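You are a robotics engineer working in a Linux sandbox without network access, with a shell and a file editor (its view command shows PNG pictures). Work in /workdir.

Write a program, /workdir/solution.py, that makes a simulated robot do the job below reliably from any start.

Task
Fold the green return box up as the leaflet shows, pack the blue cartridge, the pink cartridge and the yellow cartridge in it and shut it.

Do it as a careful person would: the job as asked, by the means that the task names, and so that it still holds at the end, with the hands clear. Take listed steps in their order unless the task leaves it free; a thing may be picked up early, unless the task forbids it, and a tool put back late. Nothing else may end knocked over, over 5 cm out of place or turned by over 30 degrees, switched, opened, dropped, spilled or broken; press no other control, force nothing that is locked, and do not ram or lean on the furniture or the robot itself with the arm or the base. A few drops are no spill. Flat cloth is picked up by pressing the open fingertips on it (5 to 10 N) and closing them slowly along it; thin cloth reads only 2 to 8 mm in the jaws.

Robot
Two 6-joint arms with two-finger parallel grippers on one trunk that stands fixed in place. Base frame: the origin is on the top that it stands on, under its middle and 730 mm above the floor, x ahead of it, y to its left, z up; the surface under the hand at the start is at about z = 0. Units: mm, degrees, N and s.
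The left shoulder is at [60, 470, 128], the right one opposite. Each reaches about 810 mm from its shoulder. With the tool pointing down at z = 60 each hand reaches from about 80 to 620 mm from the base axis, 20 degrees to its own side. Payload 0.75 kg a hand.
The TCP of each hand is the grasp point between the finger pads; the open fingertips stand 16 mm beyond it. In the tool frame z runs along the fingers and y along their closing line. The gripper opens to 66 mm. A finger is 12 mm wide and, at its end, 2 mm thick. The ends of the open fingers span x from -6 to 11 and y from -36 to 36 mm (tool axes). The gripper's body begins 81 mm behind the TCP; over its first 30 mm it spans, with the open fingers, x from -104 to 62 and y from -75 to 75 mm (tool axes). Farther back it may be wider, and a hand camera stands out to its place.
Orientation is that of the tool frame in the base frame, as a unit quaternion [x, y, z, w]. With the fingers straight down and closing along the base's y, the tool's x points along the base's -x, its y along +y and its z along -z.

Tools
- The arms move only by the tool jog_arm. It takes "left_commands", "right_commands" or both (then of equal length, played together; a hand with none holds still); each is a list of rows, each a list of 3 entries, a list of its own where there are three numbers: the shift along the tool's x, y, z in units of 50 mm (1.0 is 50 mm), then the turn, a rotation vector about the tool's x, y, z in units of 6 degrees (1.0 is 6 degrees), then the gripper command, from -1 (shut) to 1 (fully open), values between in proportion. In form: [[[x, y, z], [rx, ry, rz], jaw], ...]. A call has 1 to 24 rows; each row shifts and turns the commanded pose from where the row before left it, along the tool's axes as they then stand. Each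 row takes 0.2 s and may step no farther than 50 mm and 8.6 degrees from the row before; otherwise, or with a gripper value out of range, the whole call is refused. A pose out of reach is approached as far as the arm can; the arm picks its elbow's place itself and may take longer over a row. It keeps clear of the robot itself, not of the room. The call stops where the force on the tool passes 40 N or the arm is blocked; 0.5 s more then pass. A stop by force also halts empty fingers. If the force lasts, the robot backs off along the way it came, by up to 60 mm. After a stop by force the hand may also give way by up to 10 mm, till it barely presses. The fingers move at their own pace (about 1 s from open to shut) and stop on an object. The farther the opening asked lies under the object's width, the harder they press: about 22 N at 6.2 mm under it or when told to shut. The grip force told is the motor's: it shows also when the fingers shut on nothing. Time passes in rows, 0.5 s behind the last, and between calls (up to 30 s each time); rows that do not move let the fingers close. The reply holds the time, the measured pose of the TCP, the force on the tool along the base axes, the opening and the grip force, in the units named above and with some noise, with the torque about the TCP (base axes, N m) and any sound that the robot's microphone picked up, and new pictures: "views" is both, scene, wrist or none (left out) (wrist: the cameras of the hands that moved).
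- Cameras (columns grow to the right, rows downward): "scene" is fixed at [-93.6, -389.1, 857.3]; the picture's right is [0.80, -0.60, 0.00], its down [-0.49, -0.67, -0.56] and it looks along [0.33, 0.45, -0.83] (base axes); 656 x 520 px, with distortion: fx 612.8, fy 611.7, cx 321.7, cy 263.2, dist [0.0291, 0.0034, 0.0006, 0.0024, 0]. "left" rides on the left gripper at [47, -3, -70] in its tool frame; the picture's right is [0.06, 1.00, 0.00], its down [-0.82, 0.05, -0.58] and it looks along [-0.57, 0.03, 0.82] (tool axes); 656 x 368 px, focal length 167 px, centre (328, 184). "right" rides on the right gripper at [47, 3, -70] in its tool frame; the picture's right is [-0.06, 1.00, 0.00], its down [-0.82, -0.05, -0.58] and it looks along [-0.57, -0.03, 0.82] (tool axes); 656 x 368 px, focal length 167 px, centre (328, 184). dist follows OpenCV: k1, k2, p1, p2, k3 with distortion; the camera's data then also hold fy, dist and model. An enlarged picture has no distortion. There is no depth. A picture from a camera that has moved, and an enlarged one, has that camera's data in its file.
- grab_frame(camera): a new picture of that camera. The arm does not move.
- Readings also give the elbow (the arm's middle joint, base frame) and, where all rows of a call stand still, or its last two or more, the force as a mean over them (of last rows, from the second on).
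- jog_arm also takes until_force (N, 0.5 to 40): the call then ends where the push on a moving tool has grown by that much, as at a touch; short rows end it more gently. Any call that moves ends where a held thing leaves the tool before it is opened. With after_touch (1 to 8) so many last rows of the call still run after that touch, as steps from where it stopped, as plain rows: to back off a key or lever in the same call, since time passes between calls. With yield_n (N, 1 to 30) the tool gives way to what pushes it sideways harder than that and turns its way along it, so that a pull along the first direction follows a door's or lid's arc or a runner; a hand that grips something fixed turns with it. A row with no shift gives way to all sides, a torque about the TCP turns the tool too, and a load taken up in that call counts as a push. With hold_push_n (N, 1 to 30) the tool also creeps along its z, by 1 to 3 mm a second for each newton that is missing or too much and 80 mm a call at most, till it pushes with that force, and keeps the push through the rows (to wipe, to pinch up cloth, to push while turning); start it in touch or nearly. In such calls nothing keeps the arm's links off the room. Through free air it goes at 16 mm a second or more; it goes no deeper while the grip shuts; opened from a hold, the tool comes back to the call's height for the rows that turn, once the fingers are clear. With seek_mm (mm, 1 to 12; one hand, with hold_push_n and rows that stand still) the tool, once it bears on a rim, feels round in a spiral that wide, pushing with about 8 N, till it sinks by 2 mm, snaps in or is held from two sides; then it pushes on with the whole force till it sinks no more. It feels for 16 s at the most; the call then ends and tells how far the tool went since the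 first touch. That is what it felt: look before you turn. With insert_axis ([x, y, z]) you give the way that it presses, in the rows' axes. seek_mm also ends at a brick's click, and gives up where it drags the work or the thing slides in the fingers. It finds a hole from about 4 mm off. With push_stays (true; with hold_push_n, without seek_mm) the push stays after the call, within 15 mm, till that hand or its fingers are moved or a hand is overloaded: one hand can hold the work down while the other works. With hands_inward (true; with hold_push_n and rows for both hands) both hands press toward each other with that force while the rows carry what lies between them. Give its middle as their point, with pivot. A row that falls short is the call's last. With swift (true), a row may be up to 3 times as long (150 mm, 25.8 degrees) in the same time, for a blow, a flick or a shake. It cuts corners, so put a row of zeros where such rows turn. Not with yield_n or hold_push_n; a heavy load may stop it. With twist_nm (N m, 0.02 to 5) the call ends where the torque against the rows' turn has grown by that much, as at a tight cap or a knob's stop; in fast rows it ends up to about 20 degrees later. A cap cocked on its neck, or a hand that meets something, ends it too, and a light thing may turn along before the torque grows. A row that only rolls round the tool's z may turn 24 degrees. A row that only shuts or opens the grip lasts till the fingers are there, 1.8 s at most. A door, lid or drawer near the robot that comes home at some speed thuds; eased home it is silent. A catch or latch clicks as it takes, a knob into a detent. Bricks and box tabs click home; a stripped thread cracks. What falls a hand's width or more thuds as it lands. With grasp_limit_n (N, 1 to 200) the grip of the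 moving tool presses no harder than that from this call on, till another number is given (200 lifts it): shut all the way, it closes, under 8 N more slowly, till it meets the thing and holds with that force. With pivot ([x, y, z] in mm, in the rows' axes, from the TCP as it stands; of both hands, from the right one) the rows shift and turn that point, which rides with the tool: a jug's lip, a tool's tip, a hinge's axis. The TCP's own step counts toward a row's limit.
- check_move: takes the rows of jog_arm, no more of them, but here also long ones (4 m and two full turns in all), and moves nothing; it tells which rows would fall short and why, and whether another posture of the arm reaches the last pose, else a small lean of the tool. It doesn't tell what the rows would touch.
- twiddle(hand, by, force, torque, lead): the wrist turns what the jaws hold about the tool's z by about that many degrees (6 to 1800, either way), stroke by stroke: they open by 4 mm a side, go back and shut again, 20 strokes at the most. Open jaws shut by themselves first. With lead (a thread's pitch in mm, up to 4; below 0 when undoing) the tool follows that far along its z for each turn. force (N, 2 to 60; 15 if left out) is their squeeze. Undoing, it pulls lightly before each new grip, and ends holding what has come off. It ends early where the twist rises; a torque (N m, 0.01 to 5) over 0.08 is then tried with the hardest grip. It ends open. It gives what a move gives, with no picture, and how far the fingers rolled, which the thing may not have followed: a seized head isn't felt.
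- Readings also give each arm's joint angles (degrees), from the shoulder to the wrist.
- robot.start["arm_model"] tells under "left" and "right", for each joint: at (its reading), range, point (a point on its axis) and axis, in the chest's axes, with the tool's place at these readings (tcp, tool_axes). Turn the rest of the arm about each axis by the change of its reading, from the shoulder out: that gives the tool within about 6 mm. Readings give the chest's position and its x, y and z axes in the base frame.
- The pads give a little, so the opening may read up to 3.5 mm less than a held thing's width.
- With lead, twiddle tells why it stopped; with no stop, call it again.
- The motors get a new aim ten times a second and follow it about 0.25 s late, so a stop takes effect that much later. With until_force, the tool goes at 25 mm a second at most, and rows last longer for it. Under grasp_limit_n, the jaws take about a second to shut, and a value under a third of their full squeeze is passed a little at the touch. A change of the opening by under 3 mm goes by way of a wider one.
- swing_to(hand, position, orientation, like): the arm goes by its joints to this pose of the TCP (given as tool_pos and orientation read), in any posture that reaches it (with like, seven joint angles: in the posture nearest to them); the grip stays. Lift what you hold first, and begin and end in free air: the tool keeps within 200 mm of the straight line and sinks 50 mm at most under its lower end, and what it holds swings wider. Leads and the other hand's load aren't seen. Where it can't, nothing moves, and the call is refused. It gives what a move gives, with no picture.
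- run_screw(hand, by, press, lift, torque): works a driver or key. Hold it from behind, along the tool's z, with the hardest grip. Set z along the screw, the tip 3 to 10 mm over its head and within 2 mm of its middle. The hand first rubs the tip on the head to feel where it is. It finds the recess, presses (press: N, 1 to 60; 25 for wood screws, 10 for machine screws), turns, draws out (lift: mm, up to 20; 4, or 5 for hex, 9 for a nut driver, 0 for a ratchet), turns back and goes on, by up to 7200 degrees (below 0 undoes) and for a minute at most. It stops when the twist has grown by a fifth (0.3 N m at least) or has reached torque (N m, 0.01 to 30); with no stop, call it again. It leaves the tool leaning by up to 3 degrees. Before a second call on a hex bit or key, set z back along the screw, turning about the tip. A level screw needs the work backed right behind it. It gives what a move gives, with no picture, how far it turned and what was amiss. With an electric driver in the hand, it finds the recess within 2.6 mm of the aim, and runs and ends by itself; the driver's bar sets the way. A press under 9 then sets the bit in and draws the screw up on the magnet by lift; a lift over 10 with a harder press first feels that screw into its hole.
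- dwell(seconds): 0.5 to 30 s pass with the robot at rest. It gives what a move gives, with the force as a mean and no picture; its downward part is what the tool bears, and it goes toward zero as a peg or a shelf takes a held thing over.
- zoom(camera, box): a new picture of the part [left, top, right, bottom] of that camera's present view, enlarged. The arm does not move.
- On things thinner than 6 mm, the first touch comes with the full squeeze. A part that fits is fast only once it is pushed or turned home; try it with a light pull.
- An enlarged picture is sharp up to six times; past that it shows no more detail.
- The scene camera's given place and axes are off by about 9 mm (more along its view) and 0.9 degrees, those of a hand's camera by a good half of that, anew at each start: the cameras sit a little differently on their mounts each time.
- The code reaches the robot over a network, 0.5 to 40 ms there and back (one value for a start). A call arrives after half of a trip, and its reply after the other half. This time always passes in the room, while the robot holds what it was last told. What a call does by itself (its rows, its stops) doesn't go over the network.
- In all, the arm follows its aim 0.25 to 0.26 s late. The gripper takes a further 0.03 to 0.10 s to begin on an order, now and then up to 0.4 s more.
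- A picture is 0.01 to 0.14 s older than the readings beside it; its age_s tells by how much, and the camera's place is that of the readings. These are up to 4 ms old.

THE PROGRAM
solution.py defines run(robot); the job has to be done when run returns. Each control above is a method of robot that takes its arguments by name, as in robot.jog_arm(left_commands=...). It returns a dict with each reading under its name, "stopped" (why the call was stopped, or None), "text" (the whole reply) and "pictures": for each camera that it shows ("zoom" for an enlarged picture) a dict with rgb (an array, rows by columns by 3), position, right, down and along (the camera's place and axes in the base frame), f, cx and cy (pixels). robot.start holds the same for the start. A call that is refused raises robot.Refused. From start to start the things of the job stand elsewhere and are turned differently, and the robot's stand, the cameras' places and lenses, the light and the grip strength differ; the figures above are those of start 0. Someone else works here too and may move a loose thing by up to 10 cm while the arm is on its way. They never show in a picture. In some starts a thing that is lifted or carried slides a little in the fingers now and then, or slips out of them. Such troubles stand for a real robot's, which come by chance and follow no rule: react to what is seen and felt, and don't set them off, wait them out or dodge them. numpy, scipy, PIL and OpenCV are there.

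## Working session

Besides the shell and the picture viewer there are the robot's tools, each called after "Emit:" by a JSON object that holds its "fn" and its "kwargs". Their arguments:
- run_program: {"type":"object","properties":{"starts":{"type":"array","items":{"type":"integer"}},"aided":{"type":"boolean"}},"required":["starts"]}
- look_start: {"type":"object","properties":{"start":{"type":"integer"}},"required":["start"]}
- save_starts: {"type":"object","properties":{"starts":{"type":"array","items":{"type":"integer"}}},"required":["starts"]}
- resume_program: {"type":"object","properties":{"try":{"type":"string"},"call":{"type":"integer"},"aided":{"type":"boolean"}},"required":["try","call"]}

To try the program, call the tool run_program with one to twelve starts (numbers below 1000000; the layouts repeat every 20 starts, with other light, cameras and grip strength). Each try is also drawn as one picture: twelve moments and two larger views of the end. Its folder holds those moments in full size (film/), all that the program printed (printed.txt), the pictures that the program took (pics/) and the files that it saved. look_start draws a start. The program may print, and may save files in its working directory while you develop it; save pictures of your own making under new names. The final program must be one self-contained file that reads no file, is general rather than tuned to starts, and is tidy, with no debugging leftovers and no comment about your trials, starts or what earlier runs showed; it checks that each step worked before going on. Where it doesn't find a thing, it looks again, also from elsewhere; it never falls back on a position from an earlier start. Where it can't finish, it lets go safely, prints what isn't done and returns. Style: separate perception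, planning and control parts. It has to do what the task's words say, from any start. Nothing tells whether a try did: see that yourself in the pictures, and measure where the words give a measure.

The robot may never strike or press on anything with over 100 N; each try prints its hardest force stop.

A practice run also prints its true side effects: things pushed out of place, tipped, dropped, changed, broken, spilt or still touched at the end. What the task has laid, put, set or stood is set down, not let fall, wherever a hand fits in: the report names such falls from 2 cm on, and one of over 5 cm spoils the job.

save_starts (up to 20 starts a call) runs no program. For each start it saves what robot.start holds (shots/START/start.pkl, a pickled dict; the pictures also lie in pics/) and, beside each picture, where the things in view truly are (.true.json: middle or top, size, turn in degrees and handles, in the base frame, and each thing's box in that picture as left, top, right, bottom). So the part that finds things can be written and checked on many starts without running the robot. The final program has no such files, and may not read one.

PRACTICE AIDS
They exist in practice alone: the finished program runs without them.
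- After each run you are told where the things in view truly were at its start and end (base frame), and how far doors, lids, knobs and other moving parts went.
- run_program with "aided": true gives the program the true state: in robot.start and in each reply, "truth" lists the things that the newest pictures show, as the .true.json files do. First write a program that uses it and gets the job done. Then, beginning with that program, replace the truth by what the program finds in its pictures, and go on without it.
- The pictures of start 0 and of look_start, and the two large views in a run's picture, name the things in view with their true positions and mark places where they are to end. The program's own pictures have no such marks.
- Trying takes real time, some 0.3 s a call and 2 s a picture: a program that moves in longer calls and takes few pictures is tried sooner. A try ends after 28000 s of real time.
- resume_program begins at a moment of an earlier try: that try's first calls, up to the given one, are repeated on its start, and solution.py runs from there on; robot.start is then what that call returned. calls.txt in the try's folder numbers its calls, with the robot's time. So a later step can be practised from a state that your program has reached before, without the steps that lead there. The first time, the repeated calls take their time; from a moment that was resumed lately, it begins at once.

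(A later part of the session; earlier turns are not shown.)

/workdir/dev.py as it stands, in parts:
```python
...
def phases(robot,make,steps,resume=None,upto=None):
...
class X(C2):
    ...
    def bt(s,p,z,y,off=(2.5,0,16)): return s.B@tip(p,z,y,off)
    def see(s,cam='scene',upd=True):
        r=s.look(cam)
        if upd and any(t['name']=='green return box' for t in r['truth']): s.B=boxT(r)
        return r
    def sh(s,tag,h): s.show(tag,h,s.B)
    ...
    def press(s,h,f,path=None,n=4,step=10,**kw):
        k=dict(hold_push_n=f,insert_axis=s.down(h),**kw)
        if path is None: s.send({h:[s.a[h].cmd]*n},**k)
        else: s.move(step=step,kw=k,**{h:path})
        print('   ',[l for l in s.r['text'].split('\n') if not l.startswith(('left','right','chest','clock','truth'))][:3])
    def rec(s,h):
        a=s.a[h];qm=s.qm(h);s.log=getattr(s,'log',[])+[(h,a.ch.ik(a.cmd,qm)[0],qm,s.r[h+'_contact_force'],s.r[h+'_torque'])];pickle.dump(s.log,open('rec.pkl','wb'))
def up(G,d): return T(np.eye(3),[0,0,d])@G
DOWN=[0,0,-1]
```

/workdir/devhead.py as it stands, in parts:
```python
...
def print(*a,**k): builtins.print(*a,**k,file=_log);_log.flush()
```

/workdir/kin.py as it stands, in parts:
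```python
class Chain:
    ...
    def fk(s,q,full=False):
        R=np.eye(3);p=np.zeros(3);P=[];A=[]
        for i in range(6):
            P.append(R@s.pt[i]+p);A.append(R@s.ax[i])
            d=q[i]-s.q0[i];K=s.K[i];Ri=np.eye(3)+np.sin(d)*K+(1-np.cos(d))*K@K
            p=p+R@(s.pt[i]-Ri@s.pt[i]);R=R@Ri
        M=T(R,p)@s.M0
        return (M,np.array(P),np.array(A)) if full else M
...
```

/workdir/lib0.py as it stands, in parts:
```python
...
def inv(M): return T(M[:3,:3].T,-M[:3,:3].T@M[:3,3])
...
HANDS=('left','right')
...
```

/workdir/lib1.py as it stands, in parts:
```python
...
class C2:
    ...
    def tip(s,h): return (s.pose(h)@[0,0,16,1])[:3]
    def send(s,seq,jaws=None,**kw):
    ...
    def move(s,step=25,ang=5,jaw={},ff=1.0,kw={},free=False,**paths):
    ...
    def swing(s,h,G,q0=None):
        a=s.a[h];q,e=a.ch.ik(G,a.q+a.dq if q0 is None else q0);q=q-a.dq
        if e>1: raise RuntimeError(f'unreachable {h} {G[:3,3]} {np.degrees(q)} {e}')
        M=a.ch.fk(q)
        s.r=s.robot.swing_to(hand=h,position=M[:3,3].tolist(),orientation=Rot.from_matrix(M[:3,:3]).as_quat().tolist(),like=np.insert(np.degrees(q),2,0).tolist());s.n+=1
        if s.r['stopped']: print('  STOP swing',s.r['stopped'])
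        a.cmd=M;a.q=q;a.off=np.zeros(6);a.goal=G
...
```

Emit:
{"fn": "run_program", "kwargs": {"starts": [13], "aided": true}}

```text
start 13: the program ran to its end; ended at 15 s after 12 calls; force stops 0; side effects: none; picture: runs/018_start13/film.png
truly, at the start (base frame, mm): green return box middle [295.0, 174.0, 2.0], turned -7.0 degrees; blue cartridge middle [189.0, -112.0, 8.0], turned 153.0 degrees; green return box inside top [295.0, 176.0, 3.0], turned -7.0 degrees; pink cartridge middle [448.0, -62.0, 8.0], turned 85.0 degrees; yellow cartridge middle [424.0, -152.0, 8.0], turned 16.0 degrees; green return box right side middle [404.0, 160.0, 2.0], turned to -0.0 degrees (shut 90.0, open 0.0); green return box right front ear middle [393.0, 73.0, 2.0], turned to -0.0 degrees (shut 90.0, open 0.0); green return box right back ear middle [415.0, 247.0, 2.0], turned to 0.0 degrees (shut 90.0, open 0.0); green return box front wall middle [283.0, 84.0, 2.0], turned to -0.0 degrees (shut 90.0, open 0.0); green return box back wall middle [306.0, 264.0, 2.0], turned to -0.0 degrees (shut 90.0, open 0.0); green return box wall top middle [279.0, 52.0, 2.0], turned to -0.0 degrees (shut 90.0, open 0.0); green return box inner wall middle [275.0, 20.0, 2.0], turned to -0.0 degrees (shut 90.0, open 0.0); green return box right lid wing middle [414.0, 340.0, 2.0], turned to 0.0 degrees (shut 90.0, open 0.0); green return box lid middle [316.0, 349.0, 2.0], turned to -0.0 degrees (shut 90.0, open 0.0); leaflet middle [598.0, 319.0, 133.0], turned -88.0 degrees; green return box left side middle [185.0, 187.0, 2.0], turned to -0.0 degrees (shut 90.0, open 0.0)
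truly, at the end (base frame, mm): green return box middle [208.0, 77.0, 2.0], turned -7.0 degrees; blue cartridge middle [172.0, -132.0, 8.0], turned 175.0 degrees; green return box inside top [208.0, 78.0, 3.0], turned -7.0 degrees; pink cartridge middle [448.0, -62.0, 8.0], turned 85.0 degrees; yellow cartridge middle [424.0, -152.0, 8.0], turned 16.0 degrees; green return box front wall middle [197.0, -13.0, 2.0], turned to 0.1 degrees (shut 90.0, open 0.0); green return box back wall middle [218.0, 167.0, 2.0], turned to -0.0 degrees (shut 90.0, open 0.0); green return box left side middle [98.0, 90.0, 2.0], turned to 0.2 degrees (shut 90.0, open 0.0); green return box right side middle [318.0, 64.0, 2.0], turned to 0.2 degrees (shut 90.0, open 0.0); green return box wall top middle [193.0, -46.0, 2.0], turned to 0.0 degrees (shut 90.0, open 0.0); green return box left front ear middle [88.0, 3.0, 2.0], turned to 0.0 degrees (shut 90.0, open 0.0); green return box left back ear middle [108.0, 177.0, 2.0], turned to 0.1 degrees (shut 90.0, open 0.0); green return box right front ear middle [307.0, -23.0, 2.0], turned to 0.0 degrees (shut 90.0, open 0.0); green return box right back ear middle [328.0, 151.0, 2.0], turned to 0.1 degrees (shut 90.0, open 0.0); green return box inner wall middle [190.0, -77.0, 2.0], turned to 0.0 degrees (shut 90.0, open 0.0); green return box lid middle [228.0, 252.0, 2.0], turned to 0.0 degrees (shut 90.0, open 0.0)
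truly, parts that move: green return box right side turns from 90 (shut) to 0 (open) degrees: -0 at the start, -0 to 0.2 on the way, 0.2 at the end; green return box right front ear turns from 90 (shut) to 0 (open) degrees: -0 at the start, -0 to -0 on the way, 0 at the end; green return box right back ear turns from 90 (shut) to 0 (open) degrees: 0 at the start, 0 to 0.1 on the way, 0.1 at the end; green return box front wall turns from 90 (shut) to 0 (open) degrees: -0 at the start, -0 to 0.1 on the way, 0.1 at the end; green return box back wall turns from 90 (shut) to 0 (open) degrees: -0 at the start, -0 to -0 on the way, -0 at the end; green return box wall top turns from 90 (shut) to 0 (open) degrees: -0 at the start, -0 to -0 on the way, 0 at the end; green return box inner wall turns from 90 (shut) to 0 (open) degrees: -0 at the start, -0 to -0 on the way, 0 at the end; green return box right lid wing turns from 90 (shut) to 0 (open) degrees: 0 at the start, 0 to 0 on the way, 0 at the end
```

```bash
cd /workdir && ./lg | cut -c1-700; tail -3 $(./last)/calls.txt
```

```text
 box[295, 174, 2] yaw-7 tilt0
 []
pressed left #4 tip [-2. -1.3 3.7] err [-2. -1.3 -2.3] F [-2.3 1.5 14.9] 65.8 
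 []
dragged left #5 tip [-69. -119.6 4.9] err [11.4 5.2 -1.1] F [-0.6 8.7 6.3] 65.8  | box[233, 83, 2] yaw-8 tilt0
 []
dragged left #7 tip [-91.5 -37. 5.5] err [17.2 1.5 -0.5] F [5.7 -3.4 10.8] 66.3  | box[163, 78, 2] yaw-10 tilt0
 []
dragged left #9 tip [36.4 -14.3 4.7] err [-3.2 -3. -1.3] F [-6.1 5.2 4.8] 66.4  | box[208, 76, 2] yaw-7 tilt0
up left #11 tip [-1.9 2. 91.3] err [-1.9 2. -8.7] F [-0.3 -0.7 -3.9] 66.4  | box[208, 77, 2] yaw-7 tilt0
CK drag 12 t 14.8
10 13.5 s grab_frame
11 14.8 s jog_arm
12 14.8 s grab_frame
```

```bash
cd /workdir && python - <<'E'
s=open('dev.py').read()
s=s.replace("        print('   ',[l for l in s.r['text'].split('\\n') if not l.startswith(('left','right','chest','clock','truth'))][:3])\n","        s.txt()\n    def txt(s):\n        o=[l for l in s.r['text'].split('\\n') if not l.startswith(('left_','right_','chest','clock','truth')) and 'joints allow' not in l]\n        if o: print('   ',o)\n")
open('dev.py','w').write(s)
E
cat > e2.py <<'E'
def drag(c): pass
def lean(ax,ay):
    z=np.array([np.tan(np.radians(ax)),np.tan(np.radians(ay)),-1]);return z/np.linalg.norm(z)
def hold(c,x,y=-40):
    H=lambda z:c.bt([x,y,z],lean(0,35),[-1,0,0],(-6,0,16))
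    c.move(right=H(60),jaw=dict(right=1),free=True);c.move(right=H(10),step=10,free=True);c.move(right=H(5),step=3)
    c.press('right',12,push_stays=True);c.sh('held','right')
def rs(c):
    c.move(left=c.bt([100,100,120],lean(-10,-15),[1,0,0]),jaw=dict(left=-1),free=True)
    hold(c,-20)
    L=lambda x,z,t=10:c.bt([x,40,z],lean(-t,-15),[1,0,0],(-3,0,16))
    A=lambda t,r,tl=10:L(81.5+r*np.cos(np.radians(t))+2*np.sin(np.radians(t)),1.5+r*np.sin(np.radians(t))-2*np.cos(np.radians(t)),tl)
    c.move(left=L(155,40),free=True);c.move(left=L(153,10),free=True,step=6);c.move(left=L(150,4),step=3,free=True)
    c.press('left',2);c.sh('touch','left')
    c.press('left',2,L(134,4),step=3);c.sh('edge','left')
    c.move(left=[A(t,52) for t in (5,10,15,20)],step=3);c.sh('lift','left');c.see(upd=False)
    c.move(left=[A(t,50,min(35,t/2)) for t in range(25,61,5)],step=6);c.sh('60','left');c.see(upd=False)
    c.move(left=[A(t,50,35) for t in range(65,121,5)],step=6);c.sh('120','left');c.see(upd=False)
    back=lambda t0:(c.move(left=[A(t,50,35) for t in range(t0,39,-10)],step=10),c.see(upd=False))
    back(110)
    for i in range(3):
        c.move(left=[A(t,50,35) for t in range(50,121,10)],step=10);c.see(upd=False);back(110)
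    c.move(left=[A(t,50,35) for t in range(50,121,10)],step=10);c.robot.dwell(seconds=30);c.robot.dwell(seconds=30);c.see(upd=False);back(110)
    for th in(130,140,150,160):
        c.move(left=[A(t,50,35) for t in range(50,th+1,10)],step=10);c.sh(str(th),'left');c.see(upd=False);back(th-10)
def run(robot): phases(robot,X,[drag,rs],('018_start13','drag'))
E
./mk e2.py
```

```text
(no output)
```

Emit:
{"fn": "resume_program", "kwargs": {"try": "runs/018_start13", "call": 12, "aided": true}}

```text
start 13: the program ran to its end; ended at 143 s after 52 calls; force stops 0; side effects: ink box is still touched; picture: runs/019_start13/film.png
truly, at the start (base frame, mm): green return box middle [295.0, 174.0, 2.0], turned -7.0 degrees; blue cartridge middle [189.0, -112.0, 8.0], turned 153.0 degrees; green return box inside top [295.0, 176.0, 3.0], turned -7.0 degrees; pink cartridge middle [448.0, -62.0, 8.0], turned 85.0 degrees; yellow cartridge middle [424.0, -152.0, 8.0], turned 16.0 degrees; green return box right side middle [404.0, 160.0, 2.0], turned to -0.0 degrees (shut 90.0, open 0.0); green return box right front ear middle [393.0, 73.0, 2.0], turned to -0.0 degrees (shut 90.0, open 0.0); green return box right back ear middle [415.0, 247.0, 2.0], turned to 0.0 degrees (shut 90.0, open 0.0); green return box front wall middle [283.0, 84.0, 2.0], turned to -0.0 degrees (shut 90.0, open 0.0); green return box back wall middle [306.0, 264.0, 2.0], turned to -0.0 degrees (shut 90.0, open 0.0); green return box wall top middle [279.0, 52.0, 2.0], turned to -0.0 degrees (shut 90.0, open 0.0); green return box inner wall middle [275.0, 20.0, 2.0], turned to -0.0 degrees (shut 90.0, open 0.0); green return box right lid wing middle [414.0, 340.0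, 2.0], turned to 0.0 degrees (shut 90.0, open 0.0); green return box lid middle [316.0, 349.0, 2.0], turned to -0.0 degrees (shut 90.0, open 0.0); leaflet middle [598.0, 319.0, 133.0], turned -88.0 degrees; green return box left side middle [185.0, 187.0, 2.0], turned to -0.0 degrees (shut 90.0, open 0.0)
truly, at the end (base frame, mm): green return box middle [208.0, 84.0, 2.0], turned -6.0 degrees; blue cartridge middle [172.0, -132.0, 8.0], turned 175.0 degrees; green return box inside top [209.0, 86.0, 3.0], turned -6.0 degrees; pink cartridge middle [448.0, -62.0, 8.0], turned 85.0 degrees; yellow cartridge middle [424.0, -152.0, 8.0], turned 16.0 degrees; green return box front wall middle [199.0, -6.0, 2.0], turned to 0.0 degrees (shut 90.0, open 0.0); green return box right side middle [319.0, 73.0, 2.0], turned to 0.8 degrees (shut 90.0, open 0.0); green return box right back ear middle [328.0, 160.0, 2.0], turned to 0.0 degrees (shut 90.0, open 0.0); green return box wall top middle [196.0, -38.0, 2.0], turned to 0.0 degrees (shut 90.0, open 0.0); green return box left front ear middle [89.0, 9.0, 2.0], turned to 0.0 degrees (shut 90.0, open 0.0); green return box inner wall middle [192.0, -70.0, 2.0], turned to 0.0 degrees (shut 90.0, open 0.0); green return box left side middle [98.0, 96.0, 2.0], turned to 0.2 degrees (shut 90.0, open 0.0); green return box right front ear middle [309.0, -15.0, 2.0], turned to 0.0 degrees (shut 90.0, open 0.0); green return box back wall middle [218.0, 174.0, 2.0], turned to -0.0 degrees (shut 90.0, open 0.0); green return box right lid wing middle [324.0, 252.0, 2.0], turned to 0.1 degrees (shut 90.0, open 0.0); green return box left back ear middle [108.0, 183.0, 2.0], turned to 0.1 degrees (shut 90.0, open 0.0)
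truly, parts that move: green return box right side turns from 90 (shut) to 0 (open) degrees: -0 at the start, -0 to 0.9 on the way, 0.8 at the end; green return box right front ear turns from 90 (shut) to 0 (open) degrees: -0 at the start, -0 to -0 on the way, 0 at the end; green return box right back ear turns from 90 (shut) to 0 (open) degrees: 0 at the start, 0 to 0.1 on the way, 0 at the end; green return box front wall turns from 90 (shut) to 0 (open) degrees: -0 at the start, -0 to 0.1 on the way, 0 at the end; green return box back wall turns from 90 (shut) to 0 (open) degrees: -0 at the start, -0 to -0 on the way, -0 at the end; green return box wall top turns from 90 (shut) to 0 (open) degrees: -0 at the start, -0 to -0 on the way, 0 at the end; green return box inner wall turns from 90 (shut) to 0 (open) degrees: -0 at the start, -0 to -0 on the way, 0 at the end; green return box right lid wing turns from 90 (shut) to 0 (open) degrees: 0 at the start, 0 to 0.1 on the way, 0.1 at the end
```

```bash
cd /workdir && ./lg | cut -c1-900; tail -1 $(./last)/calls.txt
```

```text
held right #17 tip [-20.8 -42.4 8.7] err [-0.8 2.5 7.1] F [-1.8 -10.3 15.1] 66.1 
touch left #21 tip [151.3 42.2 3.6] err [1.3 -0.7 0.3] F [2.8 -1.9 3.4] 0 
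edge left #22 tip [142.6 43.9 3.7] err [8.6 1. 0.5] F [9. -4. 2.5] 0 
lift left #23 tip [133. 43.6 9.7] err [2. 0.7 -7. ] F [5.9 -4. -3. ] 0  | box[207, 82, 2] yaw-6 tilt0 RS=1
60 left #25 tip [106.4 41.5 37.5] err [-1.9 -1.4 -5.5] F [-7.1 3.5 0.6] 0  | box[207, 82, 2] yaw-6 tilt0 RS=1
120 left #27 tip [57.2 42.5 37. ] err [-1.1 -0.4 -8. ] F [7.3 -5. -1.6] 0  | box[207, 82, 2] yaw-6 tilt0 RS=1 | box[208, 82, 2] yaw-6 tilt0 RS=1 | box[208, 82, 2] yaw-6 tilt0 RS=1 | box[208, 82, 2] yaw-6 tilt0 RS=1 | box[208, 82, 2] yaw-6 tilt0 RS=1 | box[208, 82, 2] yaw-6 tilt0 RS=1 | box[208, 82, 2] yaw-6 tilt0 RS=1 | box[208, 82, 2] yaw-6 tilt0 RS=1 | box[208, 84, 2] yaw-6 tilt0 RS=1 | box[208, 84, 2] yaw-6 tilt0 RS=1
130 left #47 tip [50.1 43.2 32.5] err [-0.8 0.3 -7.8] F [6.8 -4.6 -2.4] 0  | box[208, 84, 2] yaw-6 tilt0 RS=1 | box[208, 84, 2] yaw-6 tilt0 RS=1
140 left #51 tip [45.3 43.4 27.9] err [0.8 0.5 -6.5] F [5.8 -3.7 -1.8] 0  | box[208, 84, 2] yaw-6 tilt0 RS=1 | box[208, 84, 2] yaw-6 tilt0 RS=1
150 left #55 tip [38.6 43.3 22. ] err [-0.6 0.4 -5.5] F [5.3 -4.1 -2.1] 0  | box[208, 84, 2] yaw-6 tilt0 RS=1 | box[208, 84, 2] yaw-6 tilt0 RS=1
160 left #59 tip [35.1 41.2 12.9] err [-0.1 -1.7 -6.8] F [3.1 -1.7 0.8] 0  | box[208, 84, 2] yaw-6 tilt0 RS=1 | box[208, 84, 2] yaw-6 tilt0 RS=1
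CK rs 64 t 143.1
64 143.1 s grab_frame
```

```bash
cd /workdir && cat >> dev.py <<'E'
def lean(ax,ay):
    z=np.array([np.tan(np.radians(ax)),np.tan(np.radians(ay)),-1]);return z/np.linalg.norm(z)
def ang(r,name):
    return next((t['now'] for t in r.get('truth',[]) if t['name']=='green return box '+name),None)
E
cat > e2.py <<'E'
def drag(c): pass
def hold(c,x,y=-40):
    H=lambda z:c.bt([x,y,z],lean(0,35),[-1,0,0],(8,0,16))
    c.move(right=H(60),jaw=dict(right=1),free=True);c.move(right=H(10),step=10,free=True);c.move(right=H(5),step=3)
    c.press('right',12,push_stays=True);c.sh('held','right');c.see()
def rs(c):
    c.move(left=c.bt([100,100,120],lean(-10,-15),[1,0,0]),jaw=dict(left=-1),free=True)
    hold(c,-20)
    for tl,ly,ov in[(10,15,8),(25,15,8),(40,15,8),(10,0,8),(25,0,8),(40,0,8),(10,0,3),(25,0,3),(40,0,3)]:
        L=lambda x,z:c.bt([x,55,z],lean(-tl,-ly),[1,0,0],(8 if ly else 2.5,0,16))
        c.move(left=L(155,30),free=True);c.move(left=L(153,10),free=True,step=6);c.move(left=L(150,3),step=3,free=True)
        c.press('left',2);print('VAR',tl,ly,ov);c.sh('touch','left')
        c.press('left',2,L(141.5-ov,3),step=3);c.sh('edge','left')
        o=[]
        for z in(5,7,9,11,14):
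            c.move(left=L(141.5-ov,z),step=2,kw=dict(views='wrist'));o.append(f"{(inv(c.B)@np.r_[c.tip('left'),1])[[0,2]]}{ang(c.r,'right side')}")
        print(' '.join(o));c.move(left=L(155,16),free=True)
    c.see()
def run(robot): phases(robot,X,[drag,rs],('018_start13','drag'))
E
./mk e2.py
```

```text
(no output)
```

Emit:
{"fn": "resume_program", "kwargs": {"try": "runs/018_start13", "call": 12, "aided": true}}

```text
start 13: the program ran to its end; ended at 129 s after 106 calls; force stops 0; side effects: ink box is still touched; picture: runs/020_start13/film.png
truly, at the start (base frame, mm): green return box middle [295.0, 174.0, 2.0], turned -7.0 degrees; blue cartridge middle [189.0, -112.0, 8.0], turned 153.0 degrees; green return box inside top [295.0, 176.0, 3.0], turned -7.0 degrees; pink cartridge middle [448.0, -62.0, 8.0], turned 85.0 degrees; yellow cartridge middle [424.0, -152.0, 8.0], turned 16.0 degrees; green return box right side middle [404.0, 160.0, 2.0], turned to -0.0 degrees (shut 90.0, open 0.0); green return box right front ear middle [393.0, 73.0, 2.0], turned to -0.0 degrees (shut 90.0, open 0.0); green return box right back ear middle [415.0, 247.0, 2.0], turned to 0.0 degrees (shut 90.0, open 0.0); green return box front wall middle [283.0, 84.0, 2.0], turned to -0.0 degrees (shut 90.0, open 0.0); green return box back wall middle [306.0, 264.0, 2.0], turned to -0.0 degrees (shut 90.0, open 0.0); green return box wall top middle [279.0, 52.0, 2.0], turned to -0.0 degrees (shut 90.0, open 0.0); green return box inner wall middle [275.0, 20.0, 2.0], turned to -0.0 degrees (shut 90.0, open 0.0); green return box right lid wing middle [414.0, 340.0, 2.0], turned to 0.0 degrees (shut 90.0, open 0.0); green return box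 lid middle [316.0, 349.0, 2.0], turned to -0.0 degrees (shut 90.0, open 0.0); leaflet middle [598.0, 319.0, 133.0], turned -88.0 degrees; green return box left side middle [185.0, 187.0, 2.0], turned to -0.0 degrees (shut 90.0, open 0.0)
truly, at the end (base frame, mm): green return box middle [207.0, 87.0, 2.0], turned -5.0 degrees; blue cartridge middle [172.0, -132.0, 8.0], turned 175.0 degrees; green return box inside top [207.0, 89.0, 3.0], turned -5.0 degrees; pink cartridge middle [448.0, -62.0, 8.0], turned 85.0 degrees; yellow cartridge middle [424.0, -152.0, 8.0], turned 16.0 degrees; green return box front wall middle [199.0, -4.0, 2.0], turned to 0.0 degrees (shut 90.0, open 0.0); green return box right side middle [317.0, 78.0, 2.0], turned to 0.9 degrees (shut 90.0, open 0.0); green return box right back ear middle [324.0, 165.0, 2.0], turned to 0.0 degrees (shut 90.0, open 0.0); green return box wall top middle [197.0, -36.0, 2.0], turned to 0.0 degrees (shut 90.0, open 0.0); green return box left front ear middle [89.0, 9.0, 2.0], turned to 0.0 degrees (shut 90.0, open 0.0); green return box left side middle [97.0, 96.0, 2.0], turned to 0.2 degrees (shut 90.0, open 0.0); green return box inner wall middle [194.0, -68.0, 2.0], turned to 0.0 degrees (shut 90.0, open 0.0); green return box back wall middle [214.0, 177.0, 2.0], turned to 0.0 degrees (shut 90.0, open 0.0); green return box right front ear middle [310.0, -10.0, 2.0], turned to 0.0 degrees (shut 90.0, open 0.0); green return box right lid wing middle [319.0, 257.0, 2.0], turned to 0.1 degrees (shut 90.0, open 0.0); green return box left back ear middle [104.0, 183.0, 2.0], turned to 0.1 degrees (shut 90.0, open 0.0)
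truly, parts that move: green return box right side turns from 90 (shut) to 0 (open) degrees: -0 at the start, -0 to 2.4 on the way, 0.9 at the end; green return box right front ear turns from 90 (shut) to 0 (open) degrees: -0 at the start, -0 to -0 on the way, 0 at the end; green return box right back ear turns from 90 (shut) to 0 (open) degrees: 0 at the start, 0 to 0.1 on the way, 0 at the end; green return box front wall turns from 90 (shut) to 0 (open) degrees: -0 at the start, -0 to 0.1 on the way, 0 at the end; green return box back wall turns from 90 (shut) to 0 (open) degrees: -0 at the start, -0 to -0 on the way, 0 at the end; green return box wall top turns from 90 (shut) to 0 (open) degrees: -0 at the start, -0 to -0 on the way, 0 at the end; green return box inner wall turns from 90 (shut) to 0 (open) degrees: -0 at the start, -0 to -0 on the way, 0 at the end; green return box right lid wing turns from 90 (shut) to 0 (open) degrees: 0 at the start, 0 to 0.1 on the way, 0.1 at the end
```

```bash
cd /workdir && ./lg | cut -c1-900; tail -1 $(./last)/calls.txt
```

```text
held right #17 tip [-19.5 -27.9 8.8] err [0.5 5.5 -0.8] F [-1. -6.8 15.4] 66.1  | box[209, 82, 2] yaw-7 tilt0
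VAR 10 15 8
touch left #22 tip [149.8 45.5 3.7] err [-0.2 -1.7 -1.4] F [-0. 2. 7.4] 0 
edge left #23 tip [144. 48. 3.7] err [10.5 0.7 -1.4] F [10. -4.4 3.9] 0 
[141.3 3.5]0.2 [140.4 3.6]0.2 [139.5 3.7]0.2 [139.2 3.8]0.3 [138.6 5.8]2.4
VAR 25 15 8
touch left #33 tip [151.7 46.4 3.7] err [1.7 -0.8 -1.4] F [0.4 2.5 8.2] 0 
edge left #34 tip [143.9 49.7 3.8] err [10.4 2.4 -1.2] F [11.5 -4.1 5. ] 0 
[142.6 3.9]1 [138.7 4.1]0.9 [138.4 4.6]0.9 [138.2 5.8]0.9 [135. 7.9]0.3
VAR 40 15 8
touch left #44 tip [152.2 47.2 3.9] err [2.2 -0. -1.2] F [9.2 -3.7 4.9] 0 
edge left #45 tip [141.4 50.3 4.3] err [7.9 3. -0.8] F [12.1 -4.2 2.4] 0 
[138. 4.4]0.3 [137.6 4.7]0.3 [137.6 4.9]0.3 [137.3 5.3]0.3 [130.7 8.4]-0
VAR 10 0 8
touch left #55 tip [150.8 52.1 1.5] err [0.8 -0.4 -1.5] F [4.4 -1.3 9.9] 0 
edge left #56 tip [142.3 54.8 1.2] err [8.8 2.3 -1.8] F [10. -4.5 3.2] 0 
[139.8 1.3]-0 [136.8 1.5]-0 [136.8 2.2]0.3 [136.4 2.9]1 [135.1 5.6]1
VAR 25 0 8
touch left #66 tip [149.1 50.3 1.4] err [-0.9 -2.2 -1.6] F [0.1 2.2 6.7] 0 
edge left #67 tip [141.5 54. 1.5] err [8. 1.5 -1.5] F [11.4 -6.3 4.8] 0 
[136.7 1.8]0.8 [136.3 2.2]1 [136.2 2.4]1.1 [136.1 2.5]1.2 [134.3 5.8]1.2
VAR 40 0 8
touch left #77 tip [150.4 53.4 1.6] err [0.4 0.9 -1.4] F [11.1 -6.4 5. ] 0 
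edge left #78 tip [142.3 56.3 1.7] err [8.8 3.8 -1.3] F [13.3 -6.7 4.5] 0 
[140.1 1.6]1.2 [135.6 2.8]1.1 [135.6 3. ]1.1 [134.3 5.5]0.9 [133. 7.2]0.9
VAR 10 0 3
touch left #88 tip [150.7 50.5 1.3] err [0.7 -2. -1.7] F [2. -0.2 7.8] 0 
edge left #89 tip [145.3 53.5 1.4] err [6.8 1. -1.6] F [9.9 -5.1 1.4] 0 
[139.4 1.5]0.9 [138.6 1.6]0.9 [137.6 2.1]0.9 [137.1 3.4]0.9 [136.8 6.4]0.9
VAR 25 0 3
touch left #99 tip [151.2 51.7 1.4] err [1.2 -0.8 -1.6] F [3.5 0. 4.2] 0 
edge left #100 tip [144.4 54.1 1.8] err [5.9 1.6 -1.2] F [11.4 -5.7 2.3] 0 
[142.1 1.5]0.9 [138. 1.9]0.9 [136.6 2.7]0.9 [136.3 3.5]0.9 [135.5 5.6]0.9
VAR 40 0 3
touch left #110 tip [152. 53.6 1.8] err [2. 1.1 -1.2] F [11.5 -6.5 5. ] 0 
edge left #111 tip [148.5 54.7 1.7] err [10. 2.2 -1.3] F [14.3 -5.7 4.4] 0 
[147. 1.8]0.9 [140.3 2.6]0.9 [139.3 2.9]0.9 [138.5 3.6]0.9 [137.9 5.8]0.9 | box[207, 87, 2] yaw-5 tilt0 RS=1
CK rs 118 t 129.2
118 129.2 s grab_frame
```

```bash
cd /workdir && python - <<'E'
s=open('dev.py').read()
s=s.replace("    def rec(s,h):","""    def send(s,seq,**kw):
        ok=C2.send(s,seq,**kw)
        for h in seq:
            if 'hold_push_n' in kw: s.a[h].lost=True
            if not getattr(s.a[h],'lost',False): s.rec(h)
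        return ok
    def resync(s,h): s.swing(h,s.a[h].goal);s.a[h].lost=False;s.a[h].bias=np.zeros(6)
    def rec(s,h):""")
open('dev.py','w').write(s)
E
cat > e2.py <<'E'
def drag(c): pass
def hold(c,x,y=-40):
    H=lambda z:c.bt([x,y,z],lean(0,35),[-1,0,0],(8,0,16))
    c.move(right=H(60),jaw=dict(right=1),free=True);c.move(right=H(10),step=10,free=True);c.move(right=H(5),step=3)
    c.press('right',18,push_stays=True);c.sh('held','right');c.see()
def rs(c):
    c.move(left=c.bt([100,100,120],lean(-10,-15),[1,0,0]),jaw=dict(left=-1),free=True);c.resync('left')
    hold(c,-20)
    for tl,ly,ov in[(10,0,14),(25,0,14),(40,0,14),(48,0,14),(10,0,22),(25,0,22),(40,0,22)]:
        L=lambda x,z:c.bt([x,50,z],lean(-tl,-ly),[1,0,0],(8 if ly else 2.5,0,16))
        c.move(left=L(155,30),free=True);c.move(left=L(153,10),free=True,step=6);c.see();c.move(left=L(148,3),step=3,free=True)
        c.move(left=L(146,-1),step=2);print('VAR',tl,ly,ov);c.sh('touch','left')
        c.move(left=L(141.5-ov,-1),step=3);c.sh('edge','left')
        o=[]
        for z in(2,4,6,8,11):
            c.move(left=L(141.5-ov,z),step=2,kw=dict(views='wrist'));o.append(f"{(inv(c.B)@np.r_[c.tip('left'),1])[[0,2]]}{ang(c.r,'right side')}")
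        print(' '.join(o));c.move(left=L(155,14),free=True)
    c.see()
def run(robot): phases(robot,X,[drag,rs],('018_start13','drag'))
E
./mk e2.py
```

```text
(no output)
```

Emit:
{"fn": "resume_program", "kwargs": {"try": "runs/018_start13", "call": 12, "aided": true}}

```text
start 13: the program ran to its end; ended at 116 s after 92 calls; force stops 0; side effects: ink box is still touched; picture: runs/021_start13/film.png
truly, at the start (base frame, mm): green return box middle [295.0, 174.0, 2.0], turned -7.0 degrees; blue cartridge middle [189.0, -112.0, 8.0], turned 153.0 degrees; green return box inside top [295.0, 176.0, 3.0], turned -7.0 degrees; pink cartridge middle [448.0, -62.0, 8.0], turned 85.0 degrees; yellow cartridge middle [424.0, -152.0, 8.0], turned 16.0 degrees; green return box right side middle [404.0, 160.0, 2.0], turned to -0.0 degrees (shut 90.0, open 0.0); green return box right front ear middle [393.0, 73.0, 2.0], turned to -0.0 degrees (shut 90.0, open 0.0); green return box right back ear middle [415.0, 247.0, 2.0], turned to 0.0 degrees (shut 90.0, open 0.0); green return box front wall middle [283.0, 84.0, 2.0], turned to -0.0 degrees (shut 90.0, open 0.0); green return box back wall middle [306.0, 264.0, 2.0], turned to -0.0 degrees (shut 90.0, open 0.0); green return box wall top middle [279.0, 52.0, 2.0], turned to -0.0 degrees (shut 90.0, open 0.0); green return box inner wall middle [275.0, 20.0, 2.0], turned to -0.0 degrees (shut 90.0, open 0.0); green return box right lid wing middle [414.0, 340.0, 2.0], turned to 0.0 degrees (shut 90.0, open 0.0); green return box lid middle [316.0, 349.0, 2.0], turned to -0.0 degrees (shut 90.0, open 0.0); leaflet middle [598.0, 319.0, 133.0], turned -88.0 degrees; green return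 box left side middle [185.0, 187.0, 2.0], turned to -0.0 degrees (shut 90.0, open 0.0)
truly, at the end (base frame, mm): green return box middle [192.0, 107.0, 2.0], turned 9.0 degrees; blue cartridge middle [172.0, -132.0, 8.0], turned 175.0 degrees; green return box inside top [192.0, 109.0, 3.0], turned 9.0 degrees; pink cartridge middle [448.0, -62.0, 8.0], turned 85.0 degrees; yellow cartridge middle [424.0, -152.0, 8.0], turned 16.0 degrees; green return box front wall middle [206.0, 17.0, 2.0], turned to 0.0 degrees (shut 90.0, open 0.0); green return box right side middle [301.0, 124.0, 2.0], turned to -0.0 degrees (shut 90.0, open 0.0); green return box wall top middle [210.0, -15.0, 2.0], turned to 0.0 degrees (shut 90.0, open 0.0); green return box right back ear middle [288.0, 210.0, 2.0], turned to 0.1 degrees (shut 90.0, open 0.0); green return box left front ear middle [96.0, 4.0, 2.0], turned to 0.0 degrees (shut 90.0, open 0.0); green return box left side middle [82.0, 90.0, 2.0], turned to 0.2 degrees (shut 90.0, open 0.0); green return box inner wall middle [215.0, -46.0, 2.0], turned to 0.0 degrees (shut 90.0, open 0.0); green return box right front ear middle [314.0, 37.0, 2.0], turned to 0.0 degrees (shut 90.0, open 0.0); green return box back wall middle [178.0, 197.0, 2.0], turned to 0.0 degrees (shut 90.0, open 0.0); green return box left back ear middle [69.0, 177.0, 2.0], turned to 0.2 degrees (shut 90.0, open 0.0); green return box right lid wing middle [262.0, 299.0, 2.0], turned to 0.1 degrees (shut 90.0, open 0.0)
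truly, parts that move: green return box right side turns from 90 (shut) to 0 (open) degrees: -0 at the start, -0 to 10 on the way, -0 at the end; green return box right front ear turns from 90 (shut) to 0 (open) degrees: -0 at the start, -0 to -0 on the way, 0 at the end; green return box right back ear turns from 90 (shut) to 0 (open) degrees: 0 at the start, 0 to 0.1 on the way, 0.1 at the end; green return box front wall turns from 90 (shut) to 0 (open) degrees: -0 at the start, -0 to 0.1 on the way, 0 at the end; green return box back wall turns from 90 (shut) to 0 (open) degrees: -0 at the start, -0 to -0 on the way, 0 at the end; green return box wall top turns from 90 (shut) to 0 (open) degrees: -0 at the start, -0 to -0 on the way, 0 at the end; green return box inner wall turns from 90 (shut) to 0 (open) degrees: -0 at the start, -0 to -0 on the way, 0 at the end; green return box right lid wing turns from 90 (shut) to 0 (open) degrees: 0 at the start, 0 to 0.1 on the way, 0.1 at the end
```

```bash
cd /workdir && ./lg | cut -c1-900; cat > t5.py <<'E'
from lib0 import *
import sys
exec(open('kin.py').read())
np.set_printoptions(precision=2)
st=pickle.load(open('shots/13/start.pkl','rb'))
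for hh in HANDS:
  E=[];TT=[]
  for h,qc,qm,F,Tq in pickle.load(open(sys.argv[1]+'/rec.pkl','rb'))[1:]:
    if h!=hh: continue
    ch=Chain(st,h);M,P,A=ch.fk(qm,True)
    TT.append(np.cross(A,(M[:3,3]-P)/1000)@np.array(F)+A@np.array(Tq));E.append(np.degrees(qc-qm))
  E=np.array(E);Tq=np.array(TT)
  if len(E)>8:
    for j in range(6):
        k=np.polyfit(E[:,j],Tq[:,j],1);print(hh,j,k,'res',np.std(np.polyval(k,E[:,j])-Tq[:,j]).round(3),'sd',Tq[:,j].std().round(3),'e',E[:,j].min().round(2),E[:,j].max().round(2))
E
python t5.py $(./last)
```

```text
held right #18 tip [-20. -28. 8.9] err [-0. 5.5 -0.7] F [-1.6 -9.5 18.4] 66.1  | box[210, 83, 2] yaw-7 tilt0 | box[211, 84, 2] yaw-7 tilt0
VAR 10 0 14
touch left #24 tip [147.4 46.2 1.2] err [1.4 -1.3 2.2] F [6.4 -2. 6.4] 0 
edge left #25 tip [139. 51.6 1.4] err [11.5 4.1 2.4] F [12.5 -4. -0.2] 0 
[137.3 1.4]0.5 [136.9 3.4]2.3 [137.1 4.2]3 [136.8 5.5]4.1 [125.9 7.1]1 | box[209, 88, 2] yaw-6 tilt0 RS=1
VAR 25 0 14
touch left #36 tip [148.2 48.3 1.5] err [2.2 0.8 2.5] F [11.4 -6.6 1.5] 0 
edge left #37 tip [138.5 53.9 1.4] err [11. 6.4 2.4] F [12.4 -4.2 1.1] 0 
[137.6 2.2]1.9 [136.9 3.9]3.9 [136.8 4.4]4.6 [136.7 6.1]6.2 [136.3 7.3]7.3 | box[208, 90, 2] yaw-4 tilt0
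VAR 40 0 14
touch left #48 tip [147.9 47.9 2. ] err [1.9 0.4 3. ] F [6.3 -5.1 0.9] 0 
edge left #49 tip [137.4 53.7 1.9] err [9.9 6.2 2.9] F [12.8 -4.7 1.4] 0 
[136.7 1.8]0 [136. 2.3]0 [130. 5.2]-0 [126.7 7.9]-0 [126. 8.8]-0 | box[205, 94, 2] yaw-2 tilt0
VAR 48 0 14
touch left #60 tip [149.2 48.7 1.9] err [3.2 1.2 2.9] F [12.1 -6.5 1.6] 0 
edge left #61 tip [139.6 53. 2. ] err [12.1 5.5 3. ] F [17.3 -4.6 2.4] 0 
[138.7 2.3]0.6 [138.4 2.6]1 [138. 3.6]1.7 [137.6 5.7]3.8 [137.1 7.8]5.9 | box[203, 96, 2] yaw-1 tilt0
VAR 10 0 22
touch left #72 tip [147.6 48.1 1.1] err [1.6 0.6 2.1] F [5.1 -2.5 1.3] 0 
edge left #73 tip [137.3 56.9 1.1] err [17.8 9.4 2.1] F [14.1 -3.1 -1.1] 0 
[136.3 3.1]2 [135.6 4.4]3.2 [117.7 7.2]1.1 [117.2 8.3]1.1 [116.4 11.1]1.1 | box[200, 99, 2] yaw2 tilt0 RS=1
VAR 25 0 22
touch left #84 tip [147. 46. 1.4] err [1. -1.5 2.4] F [6.7 -5.9 4.1] 0 
edge left #85 tip [136.5 56.4 1.4] err [17. 8.9 2.4] F [14.5 -2.6 1.5] 0 
[135.4 1.8]2.6 [135. 3.8]4.4 [134.7 5.5]6.3 [134.7 6.1]7.2 [134.3 9.1]10 | box[197, 103, 2] yaw4 tilt0
VAR 40 0 22
touch left #96 tip [147.4 46.7 1.5] err [1.4 -0.8 2.5] F [8.2 -4.9 2.2] 0 
edge left #97 tip [134.3 54.4 1.5] err [14.8 6.9 2.5] F [13.3 -3.6 1.7] 0 
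[133.2 1.7]0 [132.5 2.2]0 [122.4 6. ]-0 [118. 7.]-0 [117.7 9.4]-0 | box[192, 107, 2] yaw9 tilt0
CK rs 104 t 115.5
left 0 [-1.38 -0.06] res 0.578 sd 1.443 e -0.42 2.57
left 1 [-0.29 -0.51] res 1.248 sd 1.261 e -2.17 -0.13
left 2 [-3.   -2.18] res 1.08 sd 2.089 e -1.74 0.73
left 3 [-1.15  0.11] res 0.23 sd 0.537 e -0.28 1.19
left 4 [-0.24 -0.71] res 1.337 sd 1.34 e -0.51 1.2
left 5 [-0.21 -0.01] res 0.05 sd 0.086 e -0.66 0.65
```

```bash
cd /workdir
cat > t6.py <<'E'
from lib0 import *
import sys
exec(open('kin.py').read())
np.set_printoptions(precision=2,floatmode='fixed',sign=' ')
st=pickle.load(open('shots/13/start.pkl','rb'))
for h,qc,qm,F,Tq in pickle.load(open(sys.argv[1]+'/rec.pkl','rb'))[1:45]:
    if h!='left': continue
    ch=Chain(st,h);M,P,A=ch.fk(qm,True)
    tau=np.cross(A,(M[:3,3]-P)/1000)@np.array(F)+A@np.array(Tq)
    print(np.degrees(qm).round().astype(int),np.degrees(qc-qm),-tau)
E
python t6.py $(./last)
```

```text
[ 46  35  76   8  79 -54] [ 0.59 -0.13 -1.62 -0.28  0.45  0.53] [-0.05 -0.66 -2.44  0.16 -1.59  0.06]
[ 46  36  76   7  76 -54] [ 0.46 -0.37 -0.26  0.32  0.02 -0.14] [ 0.54  1.27  0.77  0.16 -0.04  0.01]
[ 47  36  78   8  75 -54] [ 0.34 -1.32  0.28  0.26 -0.50 -0.09] [ 0.58  2.16  3.27  0.03  1.49  0.04]
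[ 47  36  79   8  73 -54] [ 0.37 -0.93  0.47  0.28 -0.46  0.06] [ 1.22  3.54  3.42  0.28  0.91  0.10]
[ 47  33  83   8  70 -53] [ 1.53 -1.43  0.40  0.64  0.56  0.55] [ 2.41  1.18  3.89  0.87  2.37  0.15]
[ 47  33  84   7  71 -53] [ 1.53 -1.54 -0.57  0.86  0.98  0.56] [ 2.38 -0.66  1.46  0.97  1.56  0.16]
[ 47  33  83   7  72 -53] [ 1.53 -1.85 -0.41  0.88  0.23  0.48] [ 2.24  0.37  0.66  0.98  0.51  0.14]
[ 47  33  83   7  72 -53] [ 1.53 -1.92 -0.54  0.95  0.44  0.31] [ 2.56  0.42  1.45  1.12  1.08  0.07]
[ 47  33  83   7  72 -53] [ 1.55 -1.95 -0.64  0.79  0.57  0.30] [ 2.04 -1.10  1.15  0.98  1.53  0.04]
[ 48  33  83   8  73 -53] [ 0.25 -2.17 -0.70 -0.05  0.08  0.34] [ 0.30 -1.22  0.12  0.18  0.73  0.01]
[ 46  35  77   7  76 -54] [-0.23 -0.16 -1.74 -0.01  0.68 -0.28] [-0.33 -0.84 -2.80 -0.07 -1.76 -0.09]
[ 43  45  59  15  97 -57] [-0.42 -0.50 -1.11  0.33  0.48 -0.55] [-0.57 -1.10 -2.79  0.18 -1.92 -0.09]
[ 43  46  60  15  94 -57] [-0.07 -0.81  0.59  0.20 -0.45 -0.55] [-0.29  0.95  0.68 -0.20  0.05 -0.09]
[ 42  44  67  16  90 -58] [-0.30 -1.73  0.06  0.26  0.01 -0.05] [ 0.31  0.99  2.78 -0.26  1.78 -0.08]
[ 42  44  67  16  89 -58] [ 0.33 -1.32 -0.00  0.18  0.15  0.13] [ 1.24  2.08  4.02  0.01  2.27  0.04]
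[ 42  40  73  16  86 -57] [ 1.48 -1.21  0.12  0.79  0.73  0.47] [ 2.35  1.87  3.98  0.46  2.25  0.10]
[ 42  40  73  15  86 -57] [ 1.53 -1.46 -0.42  0.96  0.90  0.41] [ 2.18 -0.30  1.33  0.80  1.41  0.11]
[ 42  40  73  15  87 -57] [ 1.53 -1.57 -0.68  1.00  0.64  0.37] [ 1.90 -1.55 -0.69  1.12  0.38  0.13]
[ 42  40  73  15  87 -57] [ 1.52 -1.75 -0.78  1.00  0.70  0.39] [ 1.91 -1.52 -0.34  1.07  0.67  0.14]
[ 42  40  72  15  88 -57] [ 1.51 -1.84 -0.70  1.01  0.60  0.36] [ 1.50 -1.70 -0.61  0.94  0.54  0.14]
[ 42  40  72  15  88 -57] [ 1.50 -2.08 -0.67  1.00  0.59  0.30] [ 2.00 -1.57 -0.27  1.11  0.75  0.15]
[ 42  44  64  15  93 -57] [-0.15 -0.46 -1.27 -0.05  0.25 -0.18] [-0.51 -1.16 -2.81  0.07 -1.79 -0.12]
[ 39  56  45  23 113 -56] [-0.30 -0.31 -1.32  0.59  0.49  0.49] [-1.13 -1.02 -2.69  0.20 -2.21  0.06]
[ 39  56  47  23 110 -57] [ 0.08 -0.23 -0.67  0.00  0.19 -0.15] [-0.10  0.95  0.56 -0.26 -0.04 -0.11]
[ 38  54  54  24 106 -57] [-0.11 -1.72  0.04 -0.08  0.34 -0.11] [ 0.85  1.42  3.27 -0.40  2.30 -0.06]
[ 38  53  56  24 105 -57] [ 0.46 -1.03 -0.45 -0.18  0.61 -0.14] [ 0.48  1.37  2.21 -0.45  1.39 -0.08]
[ 39  50  61  23 102 -58] [ 1.66 -1.60  0.73  0.39 -0.14 -0.27] [ 2.51  1.98  3.57  0.18  1.92 -0.06]
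[ 39  50  62  23 102 -58] [ 1.62 -1.86  0.26  0.42  0.56  0.26] [ 2.69 -0.08  2.37  0.63  2.18  0.10]
[ 39  50  62  23 102 -57] [ 1.61 -1.98 -0.09  0.43  0.60  0.30] [ 1.95 -1.23  0.02  0.93  0.85  0.12]
[ 39  50  61  24 103 -57] [ 0.76 -2.09 -0.16  0.26  0.06  0.14] [ 0.21 -1.06 -0.27  0.30  0.47  0.07]
[ 40  49  61  24 103 -57] [ 0.08 -1.97 -0.31  0.19  0.22  0.24] [ 0.56 -0.09  1.94 -0.17  1.74  0.03]
[ 40  49  61  24 103 -57] [ 0.07 -2.15 -0.47  0.26  0.29  0.40] [ 0.37 -1.34  0.44  0.23  1.26  0.06]
[ 38  54  51  23 109 -56] [-0.23 -0.35 -1.03 -0.06  0.39  0.26] [-1.07 -1.10 -2.63  0.11 -1.91  0.11]
[ 37  60  40  29 120 -53] [-0.34 -0.22 -1.09  0.37  0.51 -0.01] [-0.72 -0.24 -1.92  0.16 -2.12  0.06]
[ 37  62  42  28 117 -55] [ 0.01 -0.72 -0.12 -0.07  0.01 -0.38] [ 0.13  1.24  0.71 -0.26 -0.07 -0.09]
[ 36  57  52  28 112 -56] [-0.10 -1.84  0.23  0.03  0.09 -0.41] [ 1.54  1.88  3.23 -0.38  1.99 -0.10]
[ 36  56  52  28 111 -56] [ 0.52 -1.61  0.55  0.02 -0.21 -0.66] [ 1.89  2.15  3.29 -0.23  1.82 -0.12]
[ 36  53  60  28 107 -57] [ 1.83 -1.39  0.71  0.72  0.41 -0.24] [ 4.05  2.81  4.43  0.32  2.09 -0.09]
[ 36  53  60  28 107 -58] [ 1.89 -1.65  0.35  0.91  0.77  0.48] [ 3.20  0.30  2.19  0.74  1.81  0.13]
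[ 36  53  60  28 107 -57] [ 1.91 -1.88  0.28  0.89  0.77  0.32] [ 3.33  0.14  2.24  1.02  1.94  0.16]
[ 36  52  60  28 107 -57] [ 1.95 -2.01  0.09  0.87  0.77  0.50] [ 4.05  0.62  3.33  0.90  2.63  0.13]
```

```bash
cd /workdir && cat > e3.py <<'E'
def sweep(c):
    h='left';a=c.a[h]
    for G in (tip([350,110,60],lean(-25,0),[1,0,0]),tip([200,200,60],DOWN,[0,1,0])):
        c.swing(h,G);q0=a.q.copy()
        for j in (0,1,2,4):
            for d in [-1.5,-2.5]+list(np.arange(-2,2.1,0.5))+list(np.arange(1.5,-1.6,-0.5))+[0]:
                q=q0.copy();q[j]+=np.radians(d);c.send({h:[a.ch.fk(q)]*2})
def run(robot): phases(robot,X,[sweep])
E
./mk e3.py
```

```text
(no output)
```

Emit:
{"fn": "run_program", "kwargs": {"starts": [13], "aided": true}}

```text
start 13: the program ran to its end; ended at 144 s after 154 calls; force stops 0; side effects: none; picture: runs/022_start13/film.png
truly, at the start (base frame, mm): green return box middle [295.0, 174.0, 2.0], turned -7.0 degrees; blue cartridge middle [189.0, -112.0, 8.0], turned 153.0 degrees; green return box inside top [295.0, 176.0, 3.0], turned -7.0 degrees; pink cartridge middle [448.0, -62.0, 8.0], turned 85.0 degrees; yellow cartridge middle [424.0, -152.0, 8.0], turned 16.0 degrees; green return box right side middle [404.0, 160.0, 2.0], turned to -0.0 degrees (shut 90.0, open 0.0); green return box right front ear middle [393.0, 73.0, 2.0], turned to -0.0 degrees (shut 90.0, open 0.0); green return box right back ear middle [415.0, 247.0, 2.0], turned to 0.0 degrees (shut 90.0, open 0.0); green return box front wall middle [283.0, 84.0, 2.0], turned to -0.0 degrees (shut 90.0, open 0.0); green return box back wall middle [306.0, 264.0, 2.0], turned to -0.0 degrees (shut 90.0, open 0.0); green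 return box wall top middle [279.0, 52.0, 2.0], turned to -0.0 degrees (shut 90.0, open 0.0); green return box inner wall middle [275.0, 20.0, 2.0], turned to -0.0 degrees (shut 90.0, open 0.0); green return box right lid wing middle [414.0, 340.0, 2.0], turned to 0.0 degrees (shut 90.0, open 0.0); green return box lid middle [316.0, 349.0, 2.0], turned to -0.0 degrees (shut 90.0, open 0.0); leaflet middle [598.0, 319.0, 133.0], turned -88.0 degrees; green return box left side middle [185.0, 187.0, 2.0], turned to -0.0 degrees (shut 90.0, open 0.0)
truly, at the end (base frame, mm): green return box middle [295.0, 174.0, 2.0], turned -7.0 degrees; blue cartridge middle [189.0, -112.0, 8.0], turned 153.0 degrees; green return box inside top [295.0, 176.0, 3.0], turned -7.0 degrees; pink cartridge middle [448.0, -62.0, 8.0], turned 85.0 degrees; yellow cartridge middle [424.0, -152.0, 8.0], turned 16.0 degrees; green return box left side middle [185.0, 187.0, 2.0], turned to -0.0 degrees (shut 90.0, open 0.0); green return box left back ear middle [196.0, 274.0, 2.0], turned to 0.0 degrees (shut 90.0, open 0.0); green return box left front ear middle [174.0, 100.0, 2.0], turned to -0.0 degrees (shut 90.0, open 0.0); green return box back wall middle [306.0, 264.0, 2.0], turned to -0.0 degrees (shut 90.0, open 0.0); green return box front wall middle [283.0, 84.0, 2.0], turned to -0.0 degrees (shut 90.0, open 0.0); green return box left lid wing middle [219.0, 364.0, 2.0], turned to 0.0 degrees (shut 90.0, open 0.0); green return box wall top middle [279.0, 52.0, 2.0], turned to -0.0 degrees (shut 90.0, open 0.0); green return box lid middle [316.0, 349.0, 2.0], turned to -0.0 degrees (shut 90.0, open 0.0); green return box inner wall middle [275.0, 20.0, 2.0], turned to -0.0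 degrees (shut 90.0, open 0.0); green return box right side middle [404.0, 160.0, 2.0], turned to -0.0 degrees (shut 90.0, open 0.0); green return box right back ear middle [415.0, 247.0, 2.0], turned to 0.0 degrees (shut 90.0, open 0.0)
truly, parts that move: green return box right side turns from 90 (shut) to 0 (open) degrees: -0 at the start, -0 to -0 on the way, -0 at the end; green return box right front ear turns from 90 (shut) to 0 (open) degrees: -0 at the start, -0 to -0 on the way, -0 at the end; green return box right back ear turns from 90 (shut) to 0 (open) degrees: 0 at the start, 0 to 0 on the way, 0 at the end; green return box front wall turns from 90 (shut) to 0 (open) degrees: -0 at the start, -0 to -0 on the way, -0 at the end; green return box back wall turns from 90 (shut) to 0 (open) degrees: -0 at the start, -0 to -0 on the way, -0 at the end; green return box wall top turns from 90 (shut) to 0 (open) degrees: -0 at the start, -0 to -0 on the way, -0 at the end; green return box inner wall turns from 90 (shut) to 0 (open) degrees: -0 at the start, -0 to -0 on the way, -0 at the end; green return box right lid wing turns from 90 (shut) to 0 (open) degrees: 0 at the start, 0 to 0 on the way, 0 at the end
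```

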